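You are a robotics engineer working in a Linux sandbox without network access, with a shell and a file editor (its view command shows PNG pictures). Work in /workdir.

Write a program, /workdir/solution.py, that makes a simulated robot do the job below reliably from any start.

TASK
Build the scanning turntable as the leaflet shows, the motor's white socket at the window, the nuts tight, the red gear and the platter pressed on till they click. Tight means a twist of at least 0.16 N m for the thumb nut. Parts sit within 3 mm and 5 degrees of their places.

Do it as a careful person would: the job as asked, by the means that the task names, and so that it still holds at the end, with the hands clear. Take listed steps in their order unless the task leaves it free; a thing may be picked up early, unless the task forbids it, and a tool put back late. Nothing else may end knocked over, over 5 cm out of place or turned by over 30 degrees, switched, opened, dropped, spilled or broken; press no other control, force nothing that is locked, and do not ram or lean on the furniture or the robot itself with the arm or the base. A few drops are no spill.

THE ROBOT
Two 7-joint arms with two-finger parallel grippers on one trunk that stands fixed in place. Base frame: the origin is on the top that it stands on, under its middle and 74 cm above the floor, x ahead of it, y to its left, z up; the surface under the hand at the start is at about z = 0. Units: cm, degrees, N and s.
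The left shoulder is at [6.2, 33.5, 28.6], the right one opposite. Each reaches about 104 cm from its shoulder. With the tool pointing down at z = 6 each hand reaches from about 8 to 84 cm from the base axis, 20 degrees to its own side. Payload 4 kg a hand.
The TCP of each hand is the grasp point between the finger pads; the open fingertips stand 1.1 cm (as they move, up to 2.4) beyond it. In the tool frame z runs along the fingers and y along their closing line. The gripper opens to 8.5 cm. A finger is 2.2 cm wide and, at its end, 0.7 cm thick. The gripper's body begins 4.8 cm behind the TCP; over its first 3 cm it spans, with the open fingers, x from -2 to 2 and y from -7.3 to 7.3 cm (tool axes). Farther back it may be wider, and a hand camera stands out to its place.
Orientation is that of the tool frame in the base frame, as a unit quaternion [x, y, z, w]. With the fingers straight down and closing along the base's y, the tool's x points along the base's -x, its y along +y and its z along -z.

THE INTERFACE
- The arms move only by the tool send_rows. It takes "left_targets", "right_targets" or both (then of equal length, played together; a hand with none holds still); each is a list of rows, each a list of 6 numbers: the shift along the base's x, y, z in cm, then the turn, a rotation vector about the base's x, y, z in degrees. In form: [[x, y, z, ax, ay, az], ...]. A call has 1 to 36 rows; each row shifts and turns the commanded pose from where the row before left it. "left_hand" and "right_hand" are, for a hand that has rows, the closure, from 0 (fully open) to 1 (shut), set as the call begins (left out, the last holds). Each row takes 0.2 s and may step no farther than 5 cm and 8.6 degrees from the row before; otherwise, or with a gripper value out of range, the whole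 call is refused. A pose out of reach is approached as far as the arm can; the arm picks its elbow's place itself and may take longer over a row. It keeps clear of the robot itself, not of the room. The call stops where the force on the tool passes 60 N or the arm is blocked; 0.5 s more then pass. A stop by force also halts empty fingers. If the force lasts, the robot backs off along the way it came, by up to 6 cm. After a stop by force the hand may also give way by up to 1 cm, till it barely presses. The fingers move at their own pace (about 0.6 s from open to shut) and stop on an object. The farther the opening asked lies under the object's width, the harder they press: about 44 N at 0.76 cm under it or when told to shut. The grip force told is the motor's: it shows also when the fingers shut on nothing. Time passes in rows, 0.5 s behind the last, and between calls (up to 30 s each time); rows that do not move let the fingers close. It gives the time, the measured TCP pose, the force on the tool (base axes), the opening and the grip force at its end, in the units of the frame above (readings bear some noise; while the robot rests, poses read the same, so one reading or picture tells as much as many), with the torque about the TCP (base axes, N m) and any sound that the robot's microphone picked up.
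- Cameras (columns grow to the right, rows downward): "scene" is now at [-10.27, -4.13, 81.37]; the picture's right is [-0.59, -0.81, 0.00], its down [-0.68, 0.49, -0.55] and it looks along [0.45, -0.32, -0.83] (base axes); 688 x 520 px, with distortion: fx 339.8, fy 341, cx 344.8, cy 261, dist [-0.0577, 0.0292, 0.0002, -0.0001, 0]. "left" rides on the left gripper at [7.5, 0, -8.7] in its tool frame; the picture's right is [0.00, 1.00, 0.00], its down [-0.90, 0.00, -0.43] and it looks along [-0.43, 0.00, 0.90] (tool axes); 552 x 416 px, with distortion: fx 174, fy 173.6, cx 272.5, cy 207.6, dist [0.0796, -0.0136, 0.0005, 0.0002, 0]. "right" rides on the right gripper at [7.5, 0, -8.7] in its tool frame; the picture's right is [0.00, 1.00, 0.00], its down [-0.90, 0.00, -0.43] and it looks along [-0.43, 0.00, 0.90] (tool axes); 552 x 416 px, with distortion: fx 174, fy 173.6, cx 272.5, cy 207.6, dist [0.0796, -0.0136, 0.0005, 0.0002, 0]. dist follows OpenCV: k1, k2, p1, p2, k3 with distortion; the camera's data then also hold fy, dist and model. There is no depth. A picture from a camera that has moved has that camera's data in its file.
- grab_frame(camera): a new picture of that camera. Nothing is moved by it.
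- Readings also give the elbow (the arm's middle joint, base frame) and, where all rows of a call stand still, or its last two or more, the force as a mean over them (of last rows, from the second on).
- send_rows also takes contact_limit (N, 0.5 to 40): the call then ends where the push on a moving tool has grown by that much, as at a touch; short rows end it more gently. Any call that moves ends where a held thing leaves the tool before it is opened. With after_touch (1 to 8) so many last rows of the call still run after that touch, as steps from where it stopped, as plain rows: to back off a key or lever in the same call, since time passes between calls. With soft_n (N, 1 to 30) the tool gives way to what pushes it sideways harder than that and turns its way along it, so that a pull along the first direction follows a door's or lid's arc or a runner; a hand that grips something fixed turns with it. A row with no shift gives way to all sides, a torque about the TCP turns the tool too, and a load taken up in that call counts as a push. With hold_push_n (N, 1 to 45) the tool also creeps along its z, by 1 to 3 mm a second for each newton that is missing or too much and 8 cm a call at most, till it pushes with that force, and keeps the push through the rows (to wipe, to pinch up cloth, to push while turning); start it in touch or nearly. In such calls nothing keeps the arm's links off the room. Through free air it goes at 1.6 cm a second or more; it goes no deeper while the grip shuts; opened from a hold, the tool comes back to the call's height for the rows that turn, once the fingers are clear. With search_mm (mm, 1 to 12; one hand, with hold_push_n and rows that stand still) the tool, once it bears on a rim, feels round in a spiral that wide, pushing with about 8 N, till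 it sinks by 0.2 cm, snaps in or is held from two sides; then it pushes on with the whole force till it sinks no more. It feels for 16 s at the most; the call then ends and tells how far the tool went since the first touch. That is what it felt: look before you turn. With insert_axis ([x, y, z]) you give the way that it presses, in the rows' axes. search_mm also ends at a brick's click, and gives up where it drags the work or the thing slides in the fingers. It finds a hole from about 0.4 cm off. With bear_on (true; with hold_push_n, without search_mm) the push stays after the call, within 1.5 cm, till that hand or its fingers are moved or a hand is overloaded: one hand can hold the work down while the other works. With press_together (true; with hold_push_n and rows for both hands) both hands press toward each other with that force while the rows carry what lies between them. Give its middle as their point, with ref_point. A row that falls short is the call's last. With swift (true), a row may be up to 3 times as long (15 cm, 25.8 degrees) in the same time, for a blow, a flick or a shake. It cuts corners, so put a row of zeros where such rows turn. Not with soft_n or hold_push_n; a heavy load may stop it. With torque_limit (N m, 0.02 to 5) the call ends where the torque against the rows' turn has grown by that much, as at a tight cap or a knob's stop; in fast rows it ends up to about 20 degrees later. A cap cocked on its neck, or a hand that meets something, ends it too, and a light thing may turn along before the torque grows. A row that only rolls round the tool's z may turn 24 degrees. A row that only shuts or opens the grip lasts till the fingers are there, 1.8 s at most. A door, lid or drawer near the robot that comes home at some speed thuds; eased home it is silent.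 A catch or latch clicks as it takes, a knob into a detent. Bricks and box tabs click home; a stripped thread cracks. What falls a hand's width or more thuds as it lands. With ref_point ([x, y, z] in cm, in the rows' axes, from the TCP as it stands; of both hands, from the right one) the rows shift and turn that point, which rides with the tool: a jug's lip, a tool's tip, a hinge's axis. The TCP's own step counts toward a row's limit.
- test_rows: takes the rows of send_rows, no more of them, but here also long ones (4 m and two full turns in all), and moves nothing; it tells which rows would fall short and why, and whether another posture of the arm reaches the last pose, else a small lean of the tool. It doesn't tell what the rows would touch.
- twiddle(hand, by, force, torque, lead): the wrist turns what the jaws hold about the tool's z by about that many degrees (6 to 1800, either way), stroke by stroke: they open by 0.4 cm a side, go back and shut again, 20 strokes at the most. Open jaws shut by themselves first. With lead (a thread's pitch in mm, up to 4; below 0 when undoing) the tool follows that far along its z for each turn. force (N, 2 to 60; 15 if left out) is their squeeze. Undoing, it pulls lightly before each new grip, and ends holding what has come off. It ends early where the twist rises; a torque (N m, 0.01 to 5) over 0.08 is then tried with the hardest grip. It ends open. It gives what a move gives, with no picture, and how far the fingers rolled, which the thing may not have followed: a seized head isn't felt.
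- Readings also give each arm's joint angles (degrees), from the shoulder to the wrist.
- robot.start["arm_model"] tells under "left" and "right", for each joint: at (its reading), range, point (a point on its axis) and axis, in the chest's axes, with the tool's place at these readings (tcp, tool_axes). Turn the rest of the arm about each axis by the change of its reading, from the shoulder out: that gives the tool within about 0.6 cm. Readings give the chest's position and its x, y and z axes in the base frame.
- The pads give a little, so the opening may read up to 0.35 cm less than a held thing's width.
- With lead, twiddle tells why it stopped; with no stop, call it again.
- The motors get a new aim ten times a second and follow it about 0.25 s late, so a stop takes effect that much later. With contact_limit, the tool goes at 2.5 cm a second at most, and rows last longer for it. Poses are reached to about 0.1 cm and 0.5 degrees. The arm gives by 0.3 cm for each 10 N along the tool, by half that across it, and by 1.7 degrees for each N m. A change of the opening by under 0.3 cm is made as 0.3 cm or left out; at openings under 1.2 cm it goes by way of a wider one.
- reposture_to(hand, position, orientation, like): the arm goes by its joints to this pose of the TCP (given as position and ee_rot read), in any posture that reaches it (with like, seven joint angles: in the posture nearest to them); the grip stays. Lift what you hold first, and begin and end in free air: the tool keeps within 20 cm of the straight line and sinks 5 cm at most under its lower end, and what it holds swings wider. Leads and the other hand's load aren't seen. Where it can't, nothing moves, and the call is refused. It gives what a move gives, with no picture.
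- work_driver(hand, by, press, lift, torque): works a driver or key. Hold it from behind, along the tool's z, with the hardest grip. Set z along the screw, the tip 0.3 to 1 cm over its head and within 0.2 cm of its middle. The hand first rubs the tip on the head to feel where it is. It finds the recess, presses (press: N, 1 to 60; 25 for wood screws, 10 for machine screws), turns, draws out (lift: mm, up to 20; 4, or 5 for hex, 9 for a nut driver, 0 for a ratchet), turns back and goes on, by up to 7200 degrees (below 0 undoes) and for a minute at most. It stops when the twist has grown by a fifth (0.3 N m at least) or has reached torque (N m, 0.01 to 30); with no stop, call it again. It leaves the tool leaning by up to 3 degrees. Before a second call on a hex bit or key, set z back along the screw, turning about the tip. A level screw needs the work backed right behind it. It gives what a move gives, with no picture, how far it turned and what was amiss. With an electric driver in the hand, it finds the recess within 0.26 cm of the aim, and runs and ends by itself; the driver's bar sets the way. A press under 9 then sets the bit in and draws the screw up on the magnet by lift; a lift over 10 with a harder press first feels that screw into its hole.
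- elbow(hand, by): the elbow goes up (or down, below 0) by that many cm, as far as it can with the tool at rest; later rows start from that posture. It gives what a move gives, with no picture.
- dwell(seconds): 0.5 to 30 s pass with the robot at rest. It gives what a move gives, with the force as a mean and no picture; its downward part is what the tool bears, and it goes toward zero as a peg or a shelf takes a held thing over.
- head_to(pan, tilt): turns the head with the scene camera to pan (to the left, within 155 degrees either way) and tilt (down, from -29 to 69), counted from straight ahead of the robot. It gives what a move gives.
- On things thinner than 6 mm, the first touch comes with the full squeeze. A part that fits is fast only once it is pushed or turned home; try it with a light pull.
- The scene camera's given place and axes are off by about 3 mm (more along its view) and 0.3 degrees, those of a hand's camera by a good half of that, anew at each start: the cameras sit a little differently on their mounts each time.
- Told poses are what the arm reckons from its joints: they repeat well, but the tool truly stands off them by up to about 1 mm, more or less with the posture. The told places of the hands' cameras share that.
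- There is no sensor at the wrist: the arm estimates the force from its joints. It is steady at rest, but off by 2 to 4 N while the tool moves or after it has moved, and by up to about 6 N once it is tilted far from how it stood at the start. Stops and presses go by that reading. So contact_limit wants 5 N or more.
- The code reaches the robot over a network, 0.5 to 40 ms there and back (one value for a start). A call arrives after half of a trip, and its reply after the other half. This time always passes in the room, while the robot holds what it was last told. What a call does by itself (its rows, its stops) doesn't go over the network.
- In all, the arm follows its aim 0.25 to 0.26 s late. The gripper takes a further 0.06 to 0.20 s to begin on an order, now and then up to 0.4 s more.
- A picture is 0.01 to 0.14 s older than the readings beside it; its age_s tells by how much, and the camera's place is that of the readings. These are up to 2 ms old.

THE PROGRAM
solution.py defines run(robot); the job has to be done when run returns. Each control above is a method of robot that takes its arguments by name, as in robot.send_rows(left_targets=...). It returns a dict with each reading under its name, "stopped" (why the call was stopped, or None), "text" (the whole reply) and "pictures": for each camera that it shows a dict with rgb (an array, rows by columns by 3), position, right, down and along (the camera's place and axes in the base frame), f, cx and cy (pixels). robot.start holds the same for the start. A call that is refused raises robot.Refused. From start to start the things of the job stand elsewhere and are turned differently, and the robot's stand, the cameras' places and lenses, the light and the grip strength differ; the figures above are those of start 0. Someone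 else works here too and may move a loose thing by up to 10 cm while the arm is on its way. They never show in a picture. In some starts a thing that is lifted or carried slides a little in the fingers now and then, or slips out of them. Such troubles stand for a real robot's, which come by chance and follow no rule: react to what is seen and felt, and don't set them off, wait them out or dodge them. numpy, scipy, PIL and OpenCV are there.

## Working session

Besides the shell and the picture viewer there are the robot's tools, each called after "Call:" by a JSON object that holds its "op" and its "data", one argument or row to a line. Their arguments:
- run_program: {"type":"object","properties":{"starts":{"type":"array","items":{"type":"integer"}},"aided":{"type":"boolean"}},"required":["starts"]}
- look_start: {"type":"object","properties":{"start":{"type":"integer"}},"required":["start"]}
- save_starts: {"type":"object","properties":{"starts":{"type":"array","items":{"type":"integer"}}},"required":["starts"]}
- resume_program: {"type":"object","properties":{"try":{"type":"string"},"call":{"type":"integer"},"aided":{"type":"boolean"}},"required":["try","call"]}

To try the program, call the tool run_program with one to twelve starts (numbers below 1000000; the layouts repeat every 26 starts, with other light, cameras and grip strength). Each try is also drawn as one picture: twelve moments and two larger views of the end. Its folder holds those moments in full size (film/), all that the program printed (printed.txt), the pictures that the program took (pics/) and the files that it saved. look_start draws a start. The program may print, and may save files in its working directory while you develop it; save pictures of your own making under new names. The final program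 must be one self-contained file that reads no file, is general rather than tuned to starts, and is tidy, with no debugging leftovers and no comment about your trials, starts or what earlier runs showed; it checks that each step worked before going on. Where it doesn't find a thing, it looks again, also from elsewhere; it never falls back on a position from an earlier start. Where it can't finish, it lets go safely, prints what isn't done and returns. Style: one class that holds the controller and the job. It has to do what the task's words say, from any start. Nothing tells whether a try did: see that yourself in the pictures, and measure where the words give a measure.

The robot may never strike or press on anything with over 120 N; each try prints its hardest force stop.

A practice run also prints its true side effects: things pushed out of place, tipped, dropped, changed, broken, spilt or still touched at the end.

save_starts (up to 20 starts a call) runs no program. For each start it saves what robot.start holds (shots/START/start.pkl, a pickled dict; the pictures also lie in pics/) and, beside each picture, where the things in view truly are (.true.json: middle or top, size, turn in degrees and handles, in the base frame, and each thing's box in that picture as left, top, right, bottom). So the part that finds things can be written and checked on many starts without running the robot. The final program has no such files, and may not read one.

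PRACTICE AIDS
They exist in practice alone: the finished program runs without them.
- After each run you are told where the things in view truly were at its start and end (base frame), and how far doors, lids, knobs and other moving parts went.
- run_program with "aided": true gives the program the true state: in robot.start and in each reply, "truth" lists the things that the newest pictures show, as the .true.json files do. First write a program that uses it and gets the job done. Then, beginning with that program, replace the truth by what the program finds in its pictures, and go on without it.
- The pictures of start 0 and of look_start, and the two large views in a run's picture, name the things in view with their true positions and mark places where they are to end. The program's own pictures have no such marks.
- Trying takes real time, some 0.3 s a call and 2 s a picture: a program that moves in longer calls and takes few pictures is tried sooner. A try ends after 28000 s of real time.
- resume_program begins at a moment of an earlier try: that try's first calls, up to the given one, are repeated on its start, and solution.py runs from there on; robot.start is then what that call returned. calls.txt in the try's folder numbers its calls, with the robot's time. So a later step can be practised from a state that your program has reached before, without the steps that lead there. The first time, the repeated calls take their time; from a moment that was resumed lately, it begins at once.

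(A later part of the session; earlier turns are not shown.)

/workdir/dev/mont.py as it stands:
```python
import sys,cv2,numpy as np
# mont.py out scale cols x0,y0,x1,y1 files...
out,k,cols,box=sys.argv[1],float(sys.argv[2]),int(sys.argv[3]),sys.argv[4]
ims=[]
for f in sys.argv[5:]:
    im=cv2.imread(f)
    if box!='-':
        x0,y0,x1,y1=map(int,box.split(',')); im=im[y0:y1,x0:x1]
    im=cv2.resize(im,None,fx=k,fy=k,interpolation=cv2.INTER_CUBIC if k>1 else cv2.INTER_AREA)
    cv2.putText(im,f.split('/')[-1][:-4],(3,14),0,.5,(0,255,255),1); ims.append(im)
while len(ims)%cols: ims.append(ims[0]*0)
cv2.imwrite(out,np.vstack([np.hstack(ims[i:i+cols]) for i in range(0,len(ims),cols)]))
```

Call:
{"op": "run_program", "data": {
  "starts": [0],
  "aided": true
}}

```text
start 0: the program ran to its end; ended at 190 s after 218 calls; force stops 0; side effects: none; picture: runs/007_start0/film.png
truly, at the start (base frame, cm): turntable base middle [46.7, -16.7, 5.6], turned 0.0 degrees; turntable motor middle [34.5, -28.7, 4.3], turned 90.0 degrees; nylon spacer middle [59.2, -28.7, 2.1], turned 0.0 degrees; planet bearing middle [64.5, -28.7, 2.4], turned 0.0 degrees; planet gear middle [78.0, -32.7, 1.8], turned -118.0 degrees; nylon spacer middle [59.2, -23.9, 2.1], turned 0.0 degrees; planet bearing middle [64.5, -23.9, 2.4], turned 0.0 degrees; planet gear middle [71.7, -20.6, 1.8], turned 0.0 degrees; nylon spacer middle [59.2, -19.1, 2.1], turned 0.0 degrees; planet bearing middle [64.5, -19.1, 2.4], turned 0.0 degrees; planet gear middle [73.1, -9.9, 1.8], turned 90.0 degrees; ring gear middle [21.0, -25.5, 2.3], turned 0.0 degrees; gear bridge middle [61.7, -10.6, 1.9], turned 0.0 degrees; sun gear middle [34.9, -22.2, 2.6], turned 0.0 degrees;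 thumb nut middle [34.9, -36.7, 0.7], turned 65.0 degrees; thumb nut middle [45.1, -28.3, 1.9], turned -177.0 degrees
truly, at the end (base frame, cm): turntable base middle [46.7, -16.7, 5.6], turned 0.0 degrees; turntable motor middle [46.7, -17.0, 5.5], turned 0.0 degrees; nylon spacer middle [56.5, -25.7, 1.7], turned 7.0 degrees; planet bearing middle [50.0, -18.6, 10.0], turned -30.0 degrees; planet gear middle [78.0, -32.6, 1.8], turned -118.0 degrees; nylon spacer middle [46.8, -12.9, 6.2], turned 90.0 degrees; planet bearing middle [46.8, -12.9, 10.0], turned 90.0 degrees; planet gear middle [71.7, -20.5, 1.8], turned 0.0 degrees; nylon spacer middle [43.4, -18.6, 6.2], turned 5.0 degrees; planet bearing middle [43.5, -18.5, 10.1], turned 30.0 degrees; planet gear middle [73.1, -9.8, 1.8], turned 90.0 degrees; ring gear middle [21.0, -25.5, 2.3], turned 0.0 degrees; gear bridge middle [61.7, -10.6, 1.9], turned 0.0 degrees; sun gear middle [46.7, -16.7, 7.9], turned 4.0 degrees; thumb nut middle [34.9, -36.7, 0.7], turned 65.0 degrees; thumb nut middle [45.1, -28.3, 1.9], turned -177.0 degrees
, 0.26, -0.04] gap 2.2 43.2  [] {}
lifted 139.1 [64.64, -23.77, 15.96] F [0.1, -0.5, -0.6] M [0.19, 0.06, -0.04] gap 2.2 43.7  [] {}
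  settle 1 [-0.04  0.    0.08]
down 148.7 [46.85, -12.86, 12.19] F [0.6, -0.5, 0.8] M [0.26, 0.09, 0.18] gap 2.2 44.1 stopped in row 6 (right hand): the force on the tool changed ["stopped in row 6 (right hand): the force on the tool changed by as much as was asked; the commanded pose now lies on the row's line, as far along as the tool got"] {}
   T turntable base [46.7, -16.7, 5.6] 0.0 0 [1.2, 10.0]
   T planet bearing [64.5, -28.7, 2.4] 0.0 0 [2.0, 2.7]
   T planet bearing [46.8, -12.9, 10.0] 90.0 0 [9.6, 10.3]
   T planet bearing [64.5, -19.1, 2.4] 0.0 0 [2.0, 2.7]
  settle 3 [-0.04 -0.07 -0.03]
at 158.3 [64.55, -19.12, 4.52] F [-0.2, -0.2, 0.2] M [0.1, 0.14, -0.14] gap 3.64 0.1  [] {}
gripped 159.2 [64.55, -19.12, 4.51] F [0.1, -0.3, 0.5] M [0.11, 0.18, -0.13] gap 2.2 43.6  [] {}
lifted 160.4 [64.51, -19.01, 16.04] F [0.3, 0.1, -0.7] M [0.15, 0.0, 0.06] gap 2.2 43.8  [] {}
  settle 3 [-0.04  0.04  0.04]
down 169.2 [43.54, -18.54, 12.21] F [0.3, -0.3, 1.5] M [0.16, 0.14, 0.09] gap 2.2 43.8 stopped in row 5 (right hand): the force on the tool changed ["stopped in row 5 (right hand): the force on the tool changed by as much as was asked; the commanded pose now lies on the row's line, as far along as the tool got"] {}
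   T turntable base [46.7, -16.7, 5.6] 0.0 0 [1.2, 10.0]
   T planet bearing [64.5, -28.7, 2.4] 0.0 0 [2.0, 2.7]
   T planet bearing [46.8, -12.9, 10.0] 90.0 0 [9.6, 10.3]
   T planet bearing [43.5, -18.5, 10.1] 30.0 0 [9.7, 10.5]
  settle 0 [ 0.    0.03 -0.06]
at 175.7 [64.59, -28.62, 4.49] F [0.4, -0.2, 0.1] M [0.13, 0.08, 0.1] gap 3.68 0.1  [] {}
gripped 176.9 [64.61, -28.62, 4.61] F [0.1, 0.2, -0.4] M [0.07, 0.04, 0.05] gap 2.2 43.9  [] {}
lifted 178.2 [64.59, -28.67, 15.99] F [1.2, -0.2, -0.4] M [0.22, 0.27, 0.18] gap 2.2 43.8  [] {}
  settle 1 [ 0.01  0.02 -0.05]
down 186.0 [50.07, -18.48, 12.21] F [0.5, -0.4, 1.2] M [0.22, 0.03, 0.07] gap 2.2 44.1 stopped in row 6 (right hand): the force on the tool changed ["stopped in row 6 (right hand): the force on the tool changed by as much as was asked; the commanded pose now lies on the row's line, as far along as the tool got"] {}
   T turntable base [46.7, -16.7, 5.6] 0.0 0 [1.2, 10.0]
   T planet bearing [50.0, -18.6, 10.0] -30.0 0 [9.6, 10.3]
   T planet bearing [46.8, -12.9, 10.0] 90.0 0 [9.6, 10.3]
   T planet bearing [43.5, -18.5, 10.1] 30.0 0 [9.7, 10.5]
```

```bash
cd /workdir; ls runs; cut -c1-330 runs/007_start0/printed.txt | head -90
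```

```text
003_start0
004_start0
005_start0
006_start0
007_start0
go left [50 30 42] err [-0.07  0.02  0.01] [-0.1 -0.1  0. ] F [0.8, -0.1, -0.5] gap 8.52 None [-9.4, 19.2, -20.7, 63.7, 6.7, 98.2, 170.6]
go right [ 40 -36  42] err [-0.06  0.02  0.06] [ 0.1 -0.1 -0. ] F [0.5, -0.8, -0.5] gap 8.52 None [111.8, -33.2, 70.9, 83.5, 32.5, 105.5, 145.5]
ready 11.2 [38.05, -33.0, 35.99] F [-0.8, 0.5, 1.8] M [0.06, -0.07, 0.1] gap 8.52 0.1  [] {}
[15.4, 0.8, 15.9, 96.0, -0.1, 83.3, 0.5]
{'stopped': None, 'text': 'right hand would fall short: row 2, 3 (row 2: joint 4 at its end (1 is at the shoulder); short by 10.6 cm and 0.0 degrees; another posture of the arm reaches the last pose)', 'right hand would fall short': 'row 2, 3 (row 2: joint 4 at its end (1 is at the shoulder); short by 10.6 cm and 0.0 degrees; an
{'stopped': None, 'text': 'every row is in reach', 'every row is in reach': '', 'truth': [{'name': 'turntable base', 'centre': [46.7, -16.7, 5.6], 'size': [15.0, 15.0, 8.8], 'yaw': 0.0, 'tilt': 0, 'foot_top_z': [1.2, 10.0]}, {'name': 'turntable motor', 'centre': [34.5, -28.7, 4.3], 'size': [4.2, 4.8, 6.2], 'yaw': 90.0, 'tilt': 0
  settle 0 [-0.02 -0.01  0.02]
at 15.7 [33.68, -28.62, 6.15] F [1.5, 0.4, 0.6] M [0.01, 0.22, 0.02] gap 5.72 0.0  [] {}
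gripped 17.1 [33.67, -28.63, 6.16] F [1.6, 0.9, 0.5] M [-0.02, 0.19, 0.02] gap 4.2 43.7  [] {}
lifted 18.2 [33.69, -28.58, 18.01] F [1.0, -0.3, -3.7] M [0.22, 0.2, -0.06] gap 4.2 43.6  [] {}
  settle 3 [ 0.05 -0.03 -0.07]
down 30.1 [46.81, -15.99, 7.37] F [0.4, 0.4, -1.4] M [0.26, 0.14, 0.03] gap 4.2 43.6 stopped in row 11 (right hand): the force on the tool change ["stopped in row 11 (right hand): the force on the tool changed by as much as was asked; the commanded pose now lies on the row's line, as far along as the tool got"] {}
open 31.6 [46.85, -16.01, 7.38] F [0.4, -0.1, 1.1] M [0.18, 0.07, 0.01] gap 4.97 0.1  [] {}
   T turntable base [46.7, -16.7, 5.6] 0.0 0 [1.2, 10.0]
   T turntable motor [46.7, -17.0, 5.5] 0.0 0 [2.4, 8.6]
  settle 0 [0.02 0.01 0.03]
at 40.4 [35.04, -22.08, 5.1] F [0.4, -0.3, -0.2] M [0.2, 0.1, 0.01] gap 3.2 0.6  [] {}
gripped 41.6 [35.09, -22.1, 5.17] F [0.3, -0.3, 1.9] M [0.1, 0.1, -0.07] gap 1.6 44.2  [] {}
lifted 42.9 [34.99, -22.14, 16.0] F [1.0, 0.5, -1.4] M [0.07, 0.15, -0.01] gap 1.6 43.7  [] {}
  settle 3 [-0.04  0.01  0.02]
down 51.0 [46.9, -16.65, 12.45] F [0.5, -0.6, 0.6] M [0.15, 0.21, -0.02] gap 1.6 43.6 stopped in row 5 (right hand): the force on the tool changed ["stopped in row 5 (right hand): the force on the tool changed by as much as was asked; the commanded pose now lies on the row's line, as far along as the tool got"] {}
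push 53.6 [46.93, -16.62, 12.44] F [-3.1, -3.2, 20.0] M [0.04, 0.39, -0.02] gap 1.6 43.7  [] {}
push 56.1 [46.98, -16.6, 12.43] F [-6.7, -3.9, 35.8] M [-0.03, 0.55, -0.01] gap 1.6 43.9  [] {}
push 58.6 [47.0, -16.59, 12.42] F [-9.5, -5.1, 46.0] M [-0.1, 0.7, -0.02] gap 1.6 43.7  [] {}
   T turntable base [46.7, -16.7, 5.6] 0.0 0 [1.2, 10.0]
   T turntable motor [46.7, -17.0, 5.5] 0.0 0 [2.4, 8.6]
   T sun gear [46.7, -16.7, 7.9] 4.0 0 [6.5, 9.2]
  settle 3 [ 0.02 -0.03  0.02]
at 71.0 [59.34, -23.85, 4.34] F [0.0, 0.1, 0.6] M [0.03, 0.06, 0.0] gap 2.89 0.1  [] {}
gripped 72.1 [59.34, -23.85, 4.32] F [0.1, 0.1, 0.6] M [0.05, 0.06, 0.0] gap 1.4 44.2  [] {}
lifted 73.4 [59.35, -23.79, 16.02] F [0.8, -1.5, 0.5] M [0.35, 0.16, 0.05] gap 1.4 43.7  [] {}
  settle 3 [ 0.08 -0.01 -0.03]
down 87.1 [46.89, -12.86, 8.42] F [-0.6, 0.3, 1.3] M [0.16, 0.03, 0.04] gap 1.4 43.5 stopped in row 22 (right hand): the force on the tool change ["stopped in row 22 (right hand): the force on the tool changed by as much as was asked; the commanded pose now lies on the row's line, as far along as the tool got"] {}
   T turntable base [46.7, -16.7, 5.6] 0.0 0 [1.2, 10.0]
   T nylon spacer [59.2, -28.7, 2.1] 0.0 0 [1.6, 2.6]
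   T nylon spacer [46.8, -12.9, 6.2] 90.0 0 [5.7, 6.7]
   T nylon spacer [59.2, -19.1, 2.1] 0.0 0 [1.6, 2.6]
  settle 3 [ 0.08  0.01 -0.03]
at 97.1 [59.4, -19.01, 4.29] F [-0.1, 0.8, 0.1] M [-0.01, 0.04, -0.11] gap 2.89 0.1  [] {}
gripped 98.3 [59.4, -19.03, 4.29] F [0.0, 0.4, -1.0] M [0.0, 0.04, -0.14] gap 1.4 43.3  [] {}
lifted 99.4 [59.17, -19.01, 16.05] F [1.2, 1.1, -0.7] M [-0.04, 0.12, -0.03] gap 1.4 43.3  [] {}
  settle 3 [-0.01 -0.02  0.07]
down 111.3 [43.63, -18.48, 8.32] F [1.0, 0.8, 2.6] M [-0.04, 0.18, 0.25] gap 1.4 44.2 stopped in row 22 (right hand): the force on the tool change ["stopped in row 22 (right hand): the force on the tool changed by as much as was asked; the commanded pose now lies on the row's line, as far along as the tool got"] {}
   T turntable base [46.7, -16.7, 5.6] 0.0 0 [1.2, 10.0]
   T nylon spacer [59.2, -28.7, 2.1] 0.0 0 [1.6, 2.6]
   T nylon spacer [46.8, -12.9, 6.2] 90.0 0 [5.7, 6.7]
   T nylon spacer [43.4, -18.6, 6.2] 5.0 0 [5.7, 6.7]
  settle 3 [-0.04  0.1  -0.1 ]
at 121.0 [59.28, -28.52, 4.22] F [0.6, -0.3, 0.9] M [0.18, 0.14, -0.05] gap 2.92 0.0  [] {}
gripped 122.1 [59.23, -28.64, 4.23] F [0.3, -1.1, 2.2] M [-0.05, 0.16, -0.07] gap 1.4 44.2  [] {}
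lifted 123.3 [59.29, -28.57, 16.09] F [0.5, 0.5, -1.2] M [0.01, 0.14, -0.13] gap 1.4 43.5  [] {}
  settle 0 [ 0.01 -0.03 -0.02]
down 129.5 [50.12, -18.52, 12.46] F [0.9, 0.4, 1.7] M [0.05, 0.2, 0.11] gap 0.0 31.4 stopped in row 6 (right hand): the force on the tool changed ["stopped in row 6 (right hand): the force on the tool changed by as much as was asked; the commanded pose now lies on the row's line, as far along as the tool got"] {}
   T turntable base [46.7, -16.7, 5.6] 0.0 0 [1.2, 10.0]
   T nylon spacer [56.5, -25.7, 1.7] 7.0 0 [1.2, 2.2]
   T nylon spacer [46.8, -12.9, 6.2] 90.0 0 [5.7, 6.7]
   T nylon spacer [43.4, -18.6, 6.2] 5.0 0 [5.7, 6.7]
  settle 0 [ 0.02 -0.01  0.06]
at 136.0 [64.61, -23.86, 4.61] F [1.4, -0.1, -0.6] M [0.16, 0.24, -0.03] gap 3.68 0.0  [] {}
gripped 137.1 [64.62, -23.87, 4.61] F [1.5, 0.1, -0.3] M [0.14, 0.26, -0.04] gap 2.2 43.2  [] {}
lifted 139.1 [64.64, -23.77, 15.96] F [0.1, -0.5, -0.6] M [0.19, 0.06, -0.04] gap 2.2 43.7  [] {}
  settle 1 [-0.04  0.    0.08]
down 148.7 [46.85, -12.86, 12.19] F [0.6, -0.5, 0.8] M [0.26, 0.09, 0.18] gap 2.2 44.1 stopped in row 6 (right hand): the force on the tool changed ["stopped in row 6 (right hand): the force on the tool changed by as much as was asked; the commanded pose now lies on the row's line, as far along as the tool got"] {}
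   T turntable base [46.7, -16.7, 5.6] 0.0 0 [1.2, 10.0]
   T planet bearing [64.5, -28.7, 2.4] 0.0 0 [2.0, 2.7]
   T planet bearing [46.8, -12.9, 10.0] 90.0 0 [9.6, 10.3]
   T planet bearing [64.5, -19.1, 2.4] 0.0 0 [2.0, 2.7]
  settle 3 [-0.04 -0.07 -0.03]
at 158.3 [64.55, -19.12, 4.52] F [-0.2, -0.2, 0.2] M [0.1, 0.14, -0.14] gap 3.64 0.1  [] {}
gripped 159.2 [64.55, -19.12, 4.51] F [0.1, -0.3, 0.5] M [0.11, 0.18, -0.13] gap 2.2 43.6  [] {}
lifted 160.4 [64.51, -19.01, 16.04] F [0.3, 0.1, -0.7] M [0.15, 0.0, 0.06] gap 2.2 43.8  [] {}
  settle 3 [-0.04  0.04  0.04]
down 169.2 [43.54, -18.54, 12.21] F [0.3, -0.3, 1.5] M [0.16, 0.14, 0.09] gap 2.2 43.8 stopped in row 5 (right hand): the force on the tool changed ["stopped in row 5 (right hand): the force on the tool changed by as much as was asked; the commanded pose now lies on the row's line, as far along as the tool got"] {}
   T turntable base [46.7, -16.7, 5.6] 0.0 0 [1.2, 10.0]
   T planet bearing [64.5, -28.7, 2.4] 0.0 0 [2.0, 2.7]
   T planet bearing [46.8, -12.9, 10.0] 90.0 0 [9.6, 10.3]
   T planet bearing [43.5, -18.5, 10.1] 30.0 0 [9.7, 10.5]
  settle 0 [ 0.    0.03 -0.06]
at 175.7 [64.59, -28.62, 4.49] F [0.4, -0.2, 0.1] M [0.13, 0.08, 0.1] gap 3.68 0.1  [] {}
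gripped 176.9 [64.61, -28.62, 4.61] F [0.1, 0.2, -0.4] M [0.07, 0.04, 0.05] gap 2.2 43.9  [] {}
lifted 178.2 [64.59, -28.67, 15.99] F [1.2, -0.2, -0.4] M [0.22, 0.27, 0.18] gap 2.2 43.8  [] {}
  settle 1 [ 0.01  0.02 -0.05]
down 186.0 [50.07, -18.48, 12.21] F [0.5, -0.4, 1.2] M [0.22, 0.03, 0.07] gap 2.2 44.1 stopped in row 6 (right hand): the force on the tool changed ["stopped in row 6 (right hand): the force on the tool changed by as much as was asked; the commanded pose now lies on the row's line, as far along as the tool got"] {}
   T turntable base [46.7, -16.7, 5.6] 0.0 0 [1.2, 10.0]
   T planet bearing [50.0, -18.6, 10.0] -30.0 0 [9.6, 10.3]
   T planet bearing [46.8, -12.9, 10.0] 90.0 0 [9.6, 10.3]
   T planet bearing [43.5, -18.5, 10.1] 30.0 0 [9.7, 10.5]
```

```bash
cd /workdir; F=($(ls runs/007_start0/pics/*right.png)); echo ${F[@]##*/} | sed 's/_right.png//g'; python3 dev/mont.py v/a.png 1.7 4 140,60,410,330 ${F[@]:2:20}; tail -n +60 runs/007_start0/calls.txt | head -0
```

```text
000 010 014 016 019 028 031 037 043 046 049 052 060 062 074 080 086 089 093 100 103 110 117 119 123 130 133 140 147 149 152 157 159 166 169 172 175 181 183 190 197 199 202 210 212 219 222 224 228 233 235 241
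```

View /workdir/v/a.png

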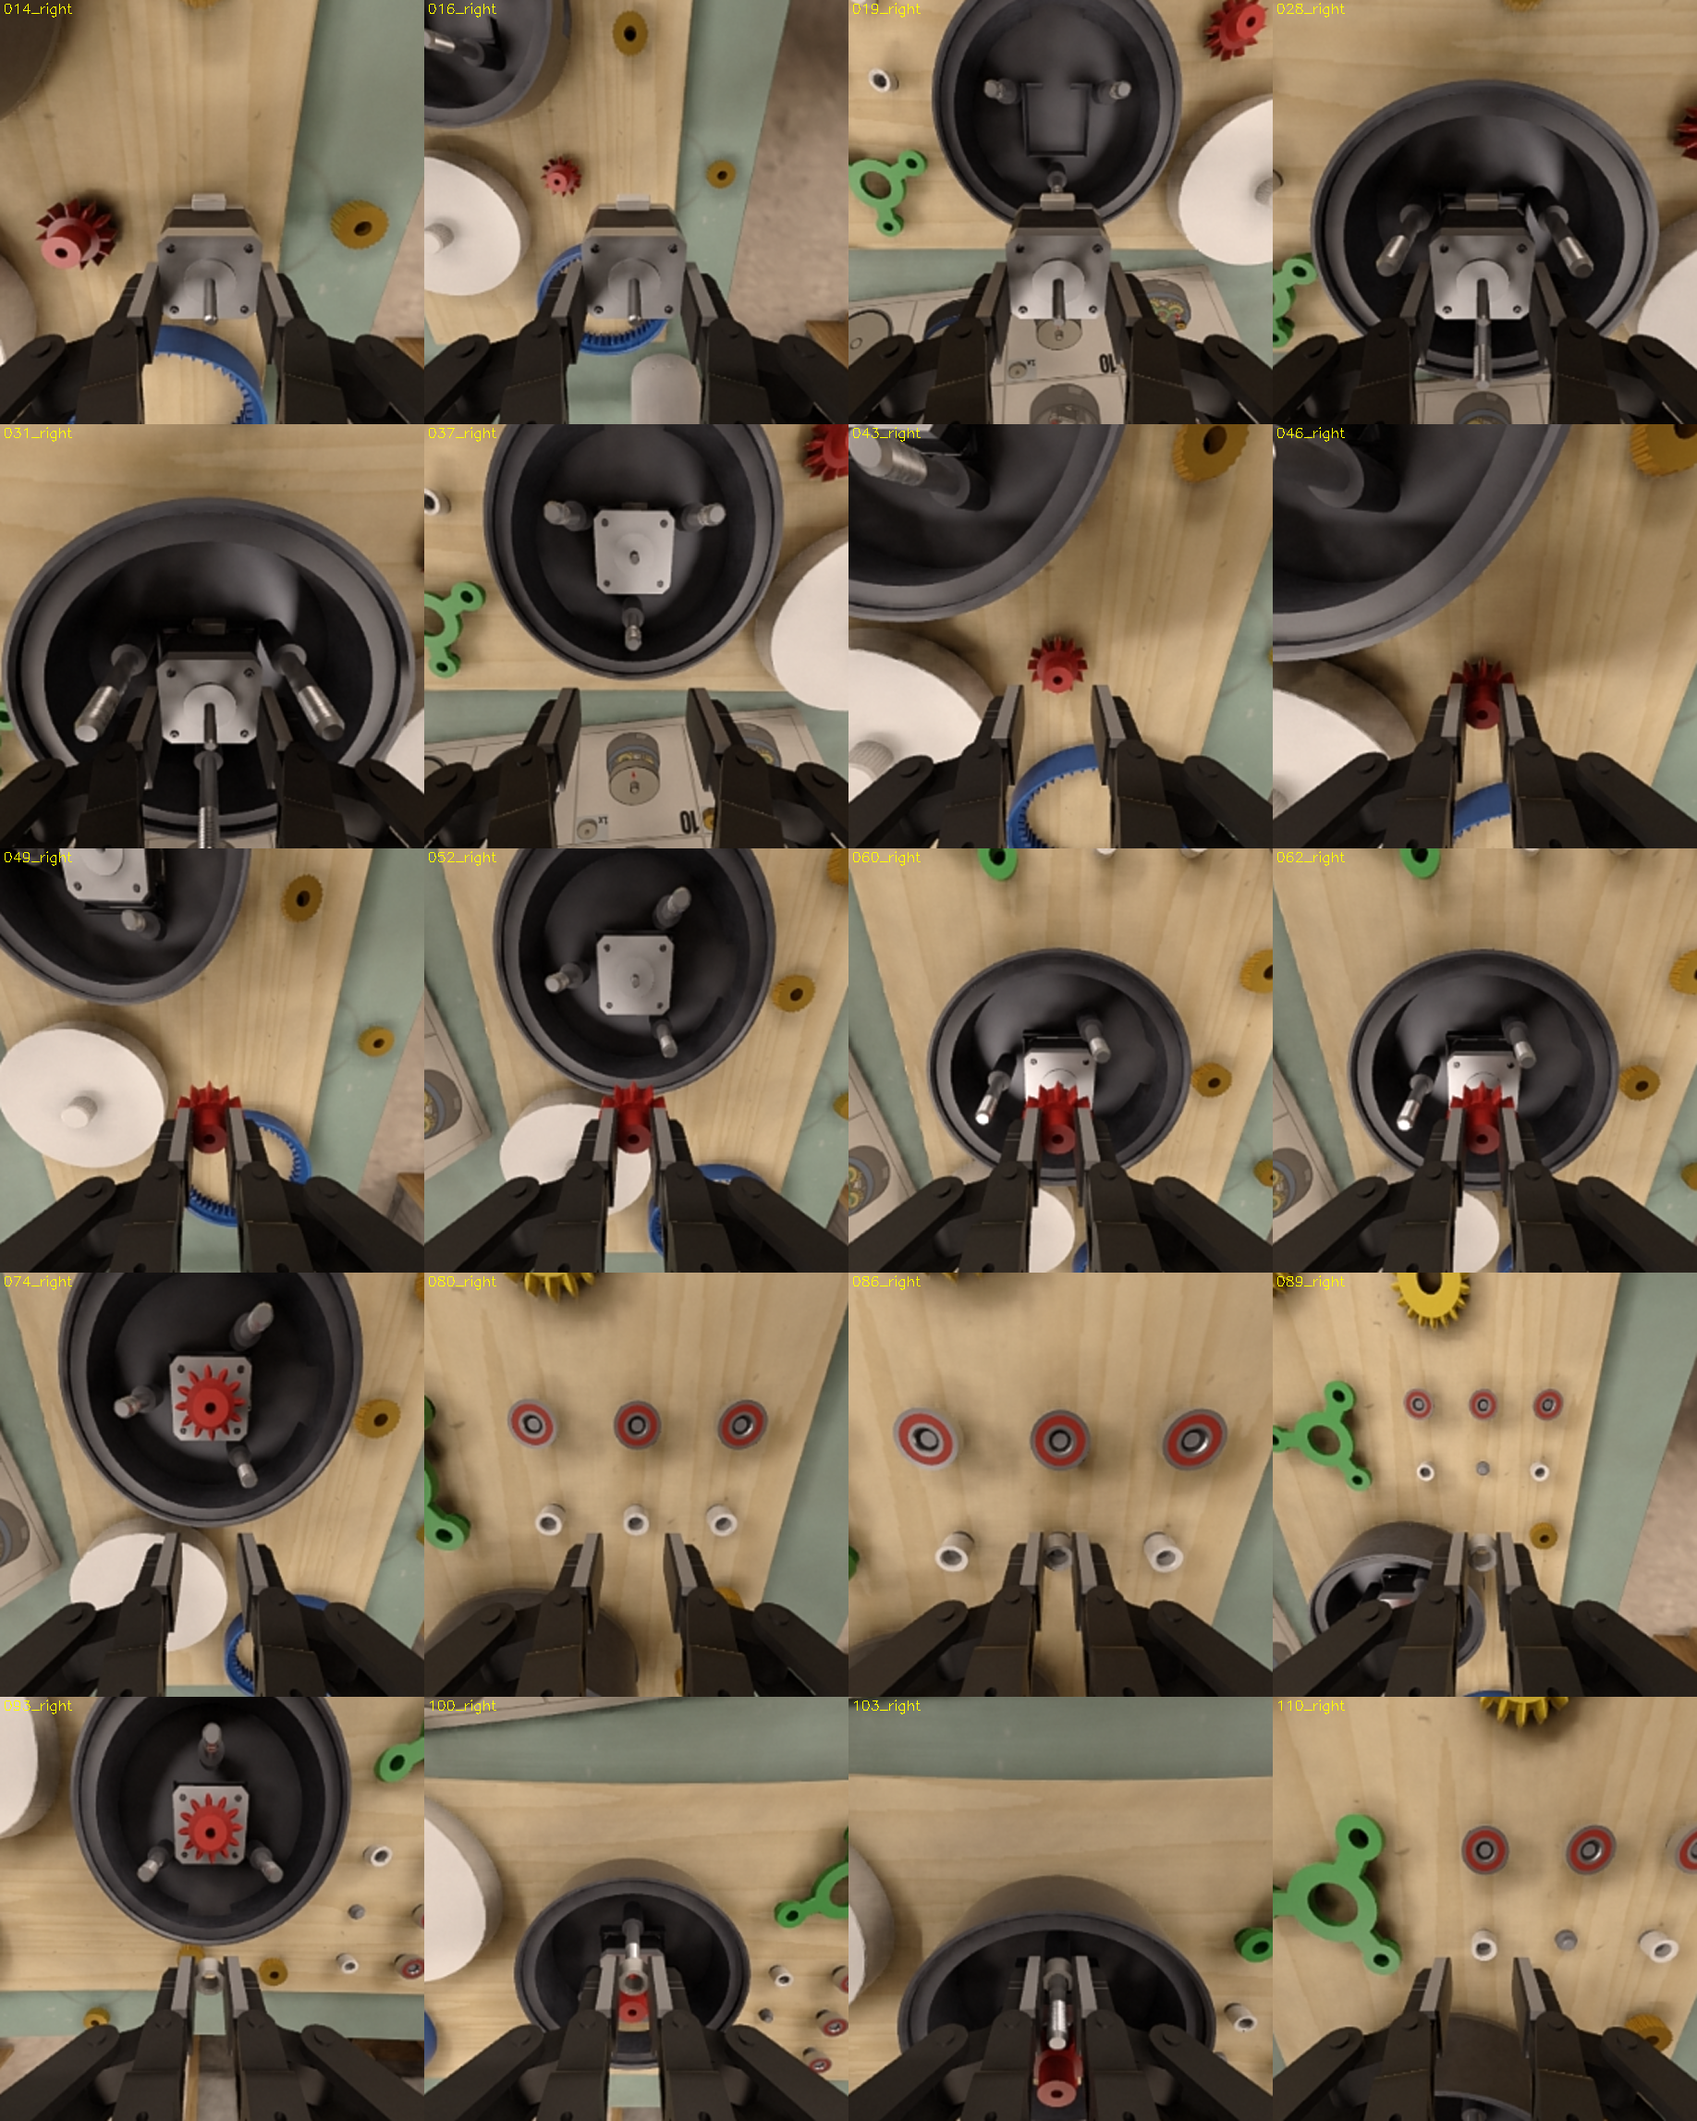

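```bash
cd /workdir; P=runs/007_start0/pics; python3 dev/mont.py v/a.png 3.2 4 205,170,335,320 $P/169_right.png $P/172_right.png $P/181_right.png $P/183_right.png $P/210_right.png $P/212_right.png $P/233_right.png $P/235_right.png;  python3 dev/mont.py v/b.png 3 1 140,30,410,260 $P/241_right.png; awk '$2>46 && $2<60 || $2>143 && $2<152' runs/007_start0/calls.txt
```

```text
48 46.4 s send_rows
49 47.3 s send_rows
50 48.0 s send_rows
51 48.7 s send_rows
52 49.4 s send_rows
53 49.5 s grab_frame
54 51.0 s send_rows
55 51.1 s grab_frame
56 53.6 s send_rows
57 56.1 s send_rows
58 58.6 s send_rows
155 143.5 s send_rows
156 143.5 s grab_frame
157 144.2 s send_rows
158 145.4 s send_rows
159 146.1 s send_rows
160 146.8 s send_rows
161 146.8 s grab_frame
162 148.7 s send_rows
163 148.7 s grab_frame
164 149.6 s send_rows
165 150.3 s send_rows
166 150.3 s grab_frame
```

View /workdir/v/a.png

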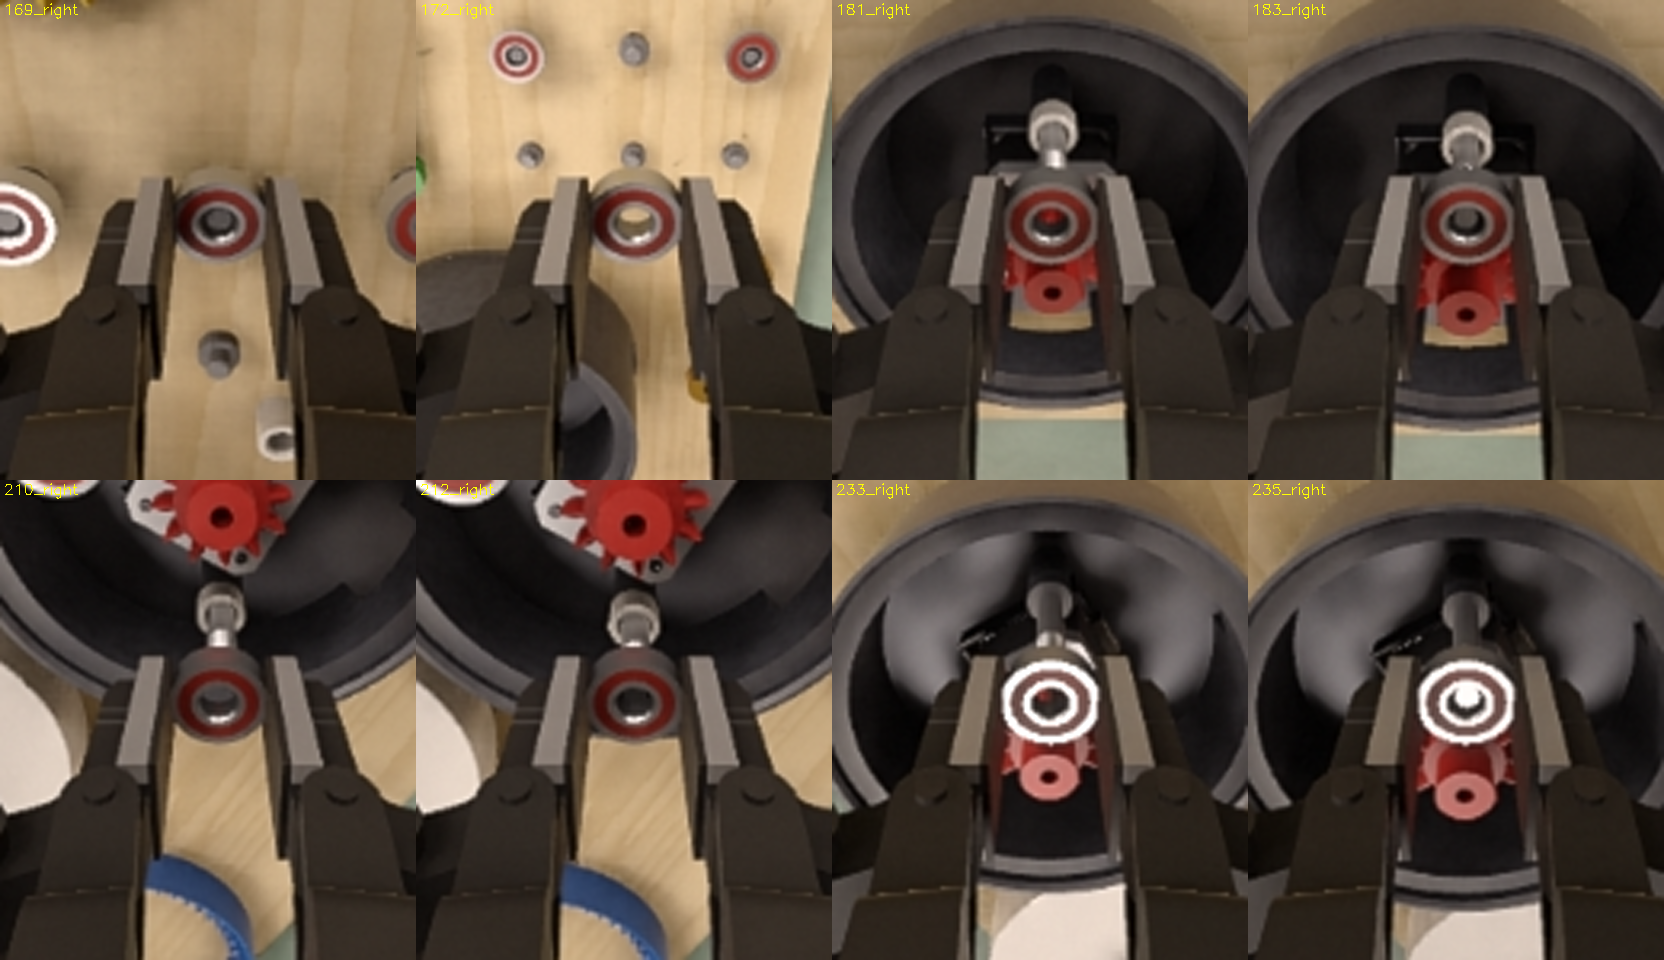

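```bash
cd /workdir; ls; ls dev runs; cat dev/exp.py; cat solution.py
```

```text
dev
pics
runs
shots
solution.py
start0
v
dev:
__pycache__
base.py
cam.py
exp.py
h0.npy
kin.py
meas.py
mont.py
p1_geom.py

runs:
003_start0
004_start0
005_start0
006_start0
007_start0
import sys; sys.path.insert(0,'/workdir/dev')
from base import *; from kin import *
from p1_geom import pointing_down
def ext(g): return 2.4-(5.7-np.sqrt(5.7**2-((g-1.27)/2)**2))+.12
Z=[[0]*6]
class X(B):
    h='right'
    def RR(s,hd,lean=0): return pointing_down([0,0,0],hd,lean)[:3,:3]
    def mv(s,p,R=None,**k):
        if R is None: R=s.R
        s.R=R
        rows=s.rows('right',p,R,k.pop('step',4.5),8.)
        for i in range(0,len(rows),36): s.last=s.r.send_rows(right_targets=rows[i:i+36],**k)
        return s.last
    def p(s): return s.pose('right')[0]
    def say(s,t=''):
        L=s.last; extra=[l for l in L['text'].split('\n') if not l.startswith(('time','left_','right_','chest','head','right joints'))]
        print(t,L['time'],L['right_position'],'F',L['right_contact_force'],'M',L['right_moment'],'gap',L['right_finger_gap'],L['right_finger_force'],(L['stopped'] or '')[:60],extra, {k:v for k,v in L.items() if not k.startswith(('left','right','chest','head','time','text','pictures','stopped','truth'))})
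    def settle(s,p,R=None):
        for i in range(4):
            s.mv(p,R); e=s.p()-p
            if np.linalg.norm(e[:2])<.04: break
        print('  settle',i,e.round(2))
    def grip(s,gap):
        s.last=s.r.send_rows(right_targets=Z,right_hand=float(np.clip(1-gap/8.52,0,1)))
    def over(s,xy,hd,z=16,lean=0):
        c=s.p(); 
        if c[2]<z-.3: s.mv([c[0],c[1],z],s.pose('right')[1])
        R0=s.pose('right')[1]; h0=np.degrees(np.arctan2(R0[1,0],R0[0,0]))
        if abs(hd-h0)>170: s.mv([(c[0]+xy[0])/2,(c[1]+xy[1])/2,z],s.RR((h0+hd)/2))
        s.mv([*xy,z],s.RR(hd,lean))
    def pick(s,xy,hd,tipz,w,pre=None,lean=0,lift=16):
        s.over(xy,hd,lean=lean); s.grip(pre or w+1.5); z=tipz+ext(w)
        s.mv([*xy,z+3]); s.shot('right'); s.settle(np.array([*xy,z])); s.say('at'); s.grip(0); s.say('gripped'); s.shot('right')
        s.mv([*xy,lift]); s.say('lifted'); s.shot('right'); return z
    def down(s,xy,z,lim=8,step=.25):
        s.mv([*xy,z],step=step,contact_limit=lim); s.say('down')
    def view(s,xy,hd,z=14,back=6):
        R=s.RR(hd); s.over(np.array(xy)-R[:2,0]*back,hd); s.mv([*s.p()[:2],z]); s.shot('right')
    def truth(s,*names):
        t=s.r.grab_frame(camera='scene').get('truth',[])
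        for x in t:
            if any(n in x['name'] for n in names): print('   T',x['name'],x['centre'],x['yaw'],x['tilt'],x['foot_top_z'])
C=np.array([46.83,-16.62])
POST=[C+3.75*np.array([np.cos(np.radians(a)),np.sin(np.radians(a))]) for a in (90,210,330)]
import sys; sys.path.insert(0,'/workdir/dev')
from exp import *
def run(robot):
    b=X(robot)
    b.go('left',[50,30,42],DOWN)
    b.go('right',[40,-36,42])
    b.last=robot.reposture_to(hand='right',position=[38,-33,36],orientation=[1,0,0,0],like=[0,10,0,90,0,80,0]); b.say('ready'); print(b.last['right_joint angles']); b.R=b.RR(0)
    r=robot.test_rows(right_targets=[[20,0,-20,0,0,0],[30,10,-10,0,0,0],[-60,0,0,0,0,0],[0,0,0,0,0,170],[0,0,0,0,0,20]]); print(r)
    print(robot.test_rows(right_targets=[[2,0,0,0,0,0]]))
    # motor
    z=b.pick([34.3-.6,-28.61],0,3.8,4.2,lift=18)
    b.view(C,-90,z=17)
    xy=C+[0,.6]
    b.over(xy,-90,z=18); b.mv([*xy,z+4]); b.settle(np.array([*xy,z+3.2])); b.shot('right')
    b.down(xy,z+.5); b.shot('right'); b.grip(4.9); b.say('open'); b.mv([*xy,16]); b.truth('motor','base')
    b.view(C,-90)
    # sun
    z=b.pick([35.02,-22.09],0,2.55,1.6)
    b.view(C,0,z=15)
    b.over(C,0); b.settle(np.array([*C,z+7.8])); b.shot('right')
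    b.down(C,z+4.5,lim=10); b.shot('right')
    for f in (20,35,45):
        b.last=robot.send_rows(right_targets=Z*10,hold_push_n=f); b.say('push')
    b.grip(2.6); b.mv([*C,16]); b.truth('motor','base','sun'); b.view(C,0)
    # spacers
    for k,(y,hd) in enumerate(((-23.82,90),(-19.02,30),(-28.62,-30))):
        z=b.pick([59.32,y],0,1.8,1.4)
        xy=POST[k]; b.view(C,hd,z=15); b.over(xy,hd); b.settle(np.array([*xy,z+8.8])); b.shot('right')
        b.down(xy,z+3.5); b.shot('right'); b.grip(2.2); b.mv([*xy,16]); b.truth('base','spacer')
    for k,(y,hd) in enumerate(((-23.85,90),(-19.05,30),(-28.65,-30))):
        z=b.pick([64.59,y],0,2.05,2.2)
        xy=POST[k]; b.view(C,hd,z=15); b.over(xy,hd); b.settle(np.array([*xy,z+8.4])); b.shot('right')
        b.down(xy,z+4); b.shot('right'); b.grip(3); b.mv([*xy,16]); b.truth('base','bearing')
    b.view(C,0)
```

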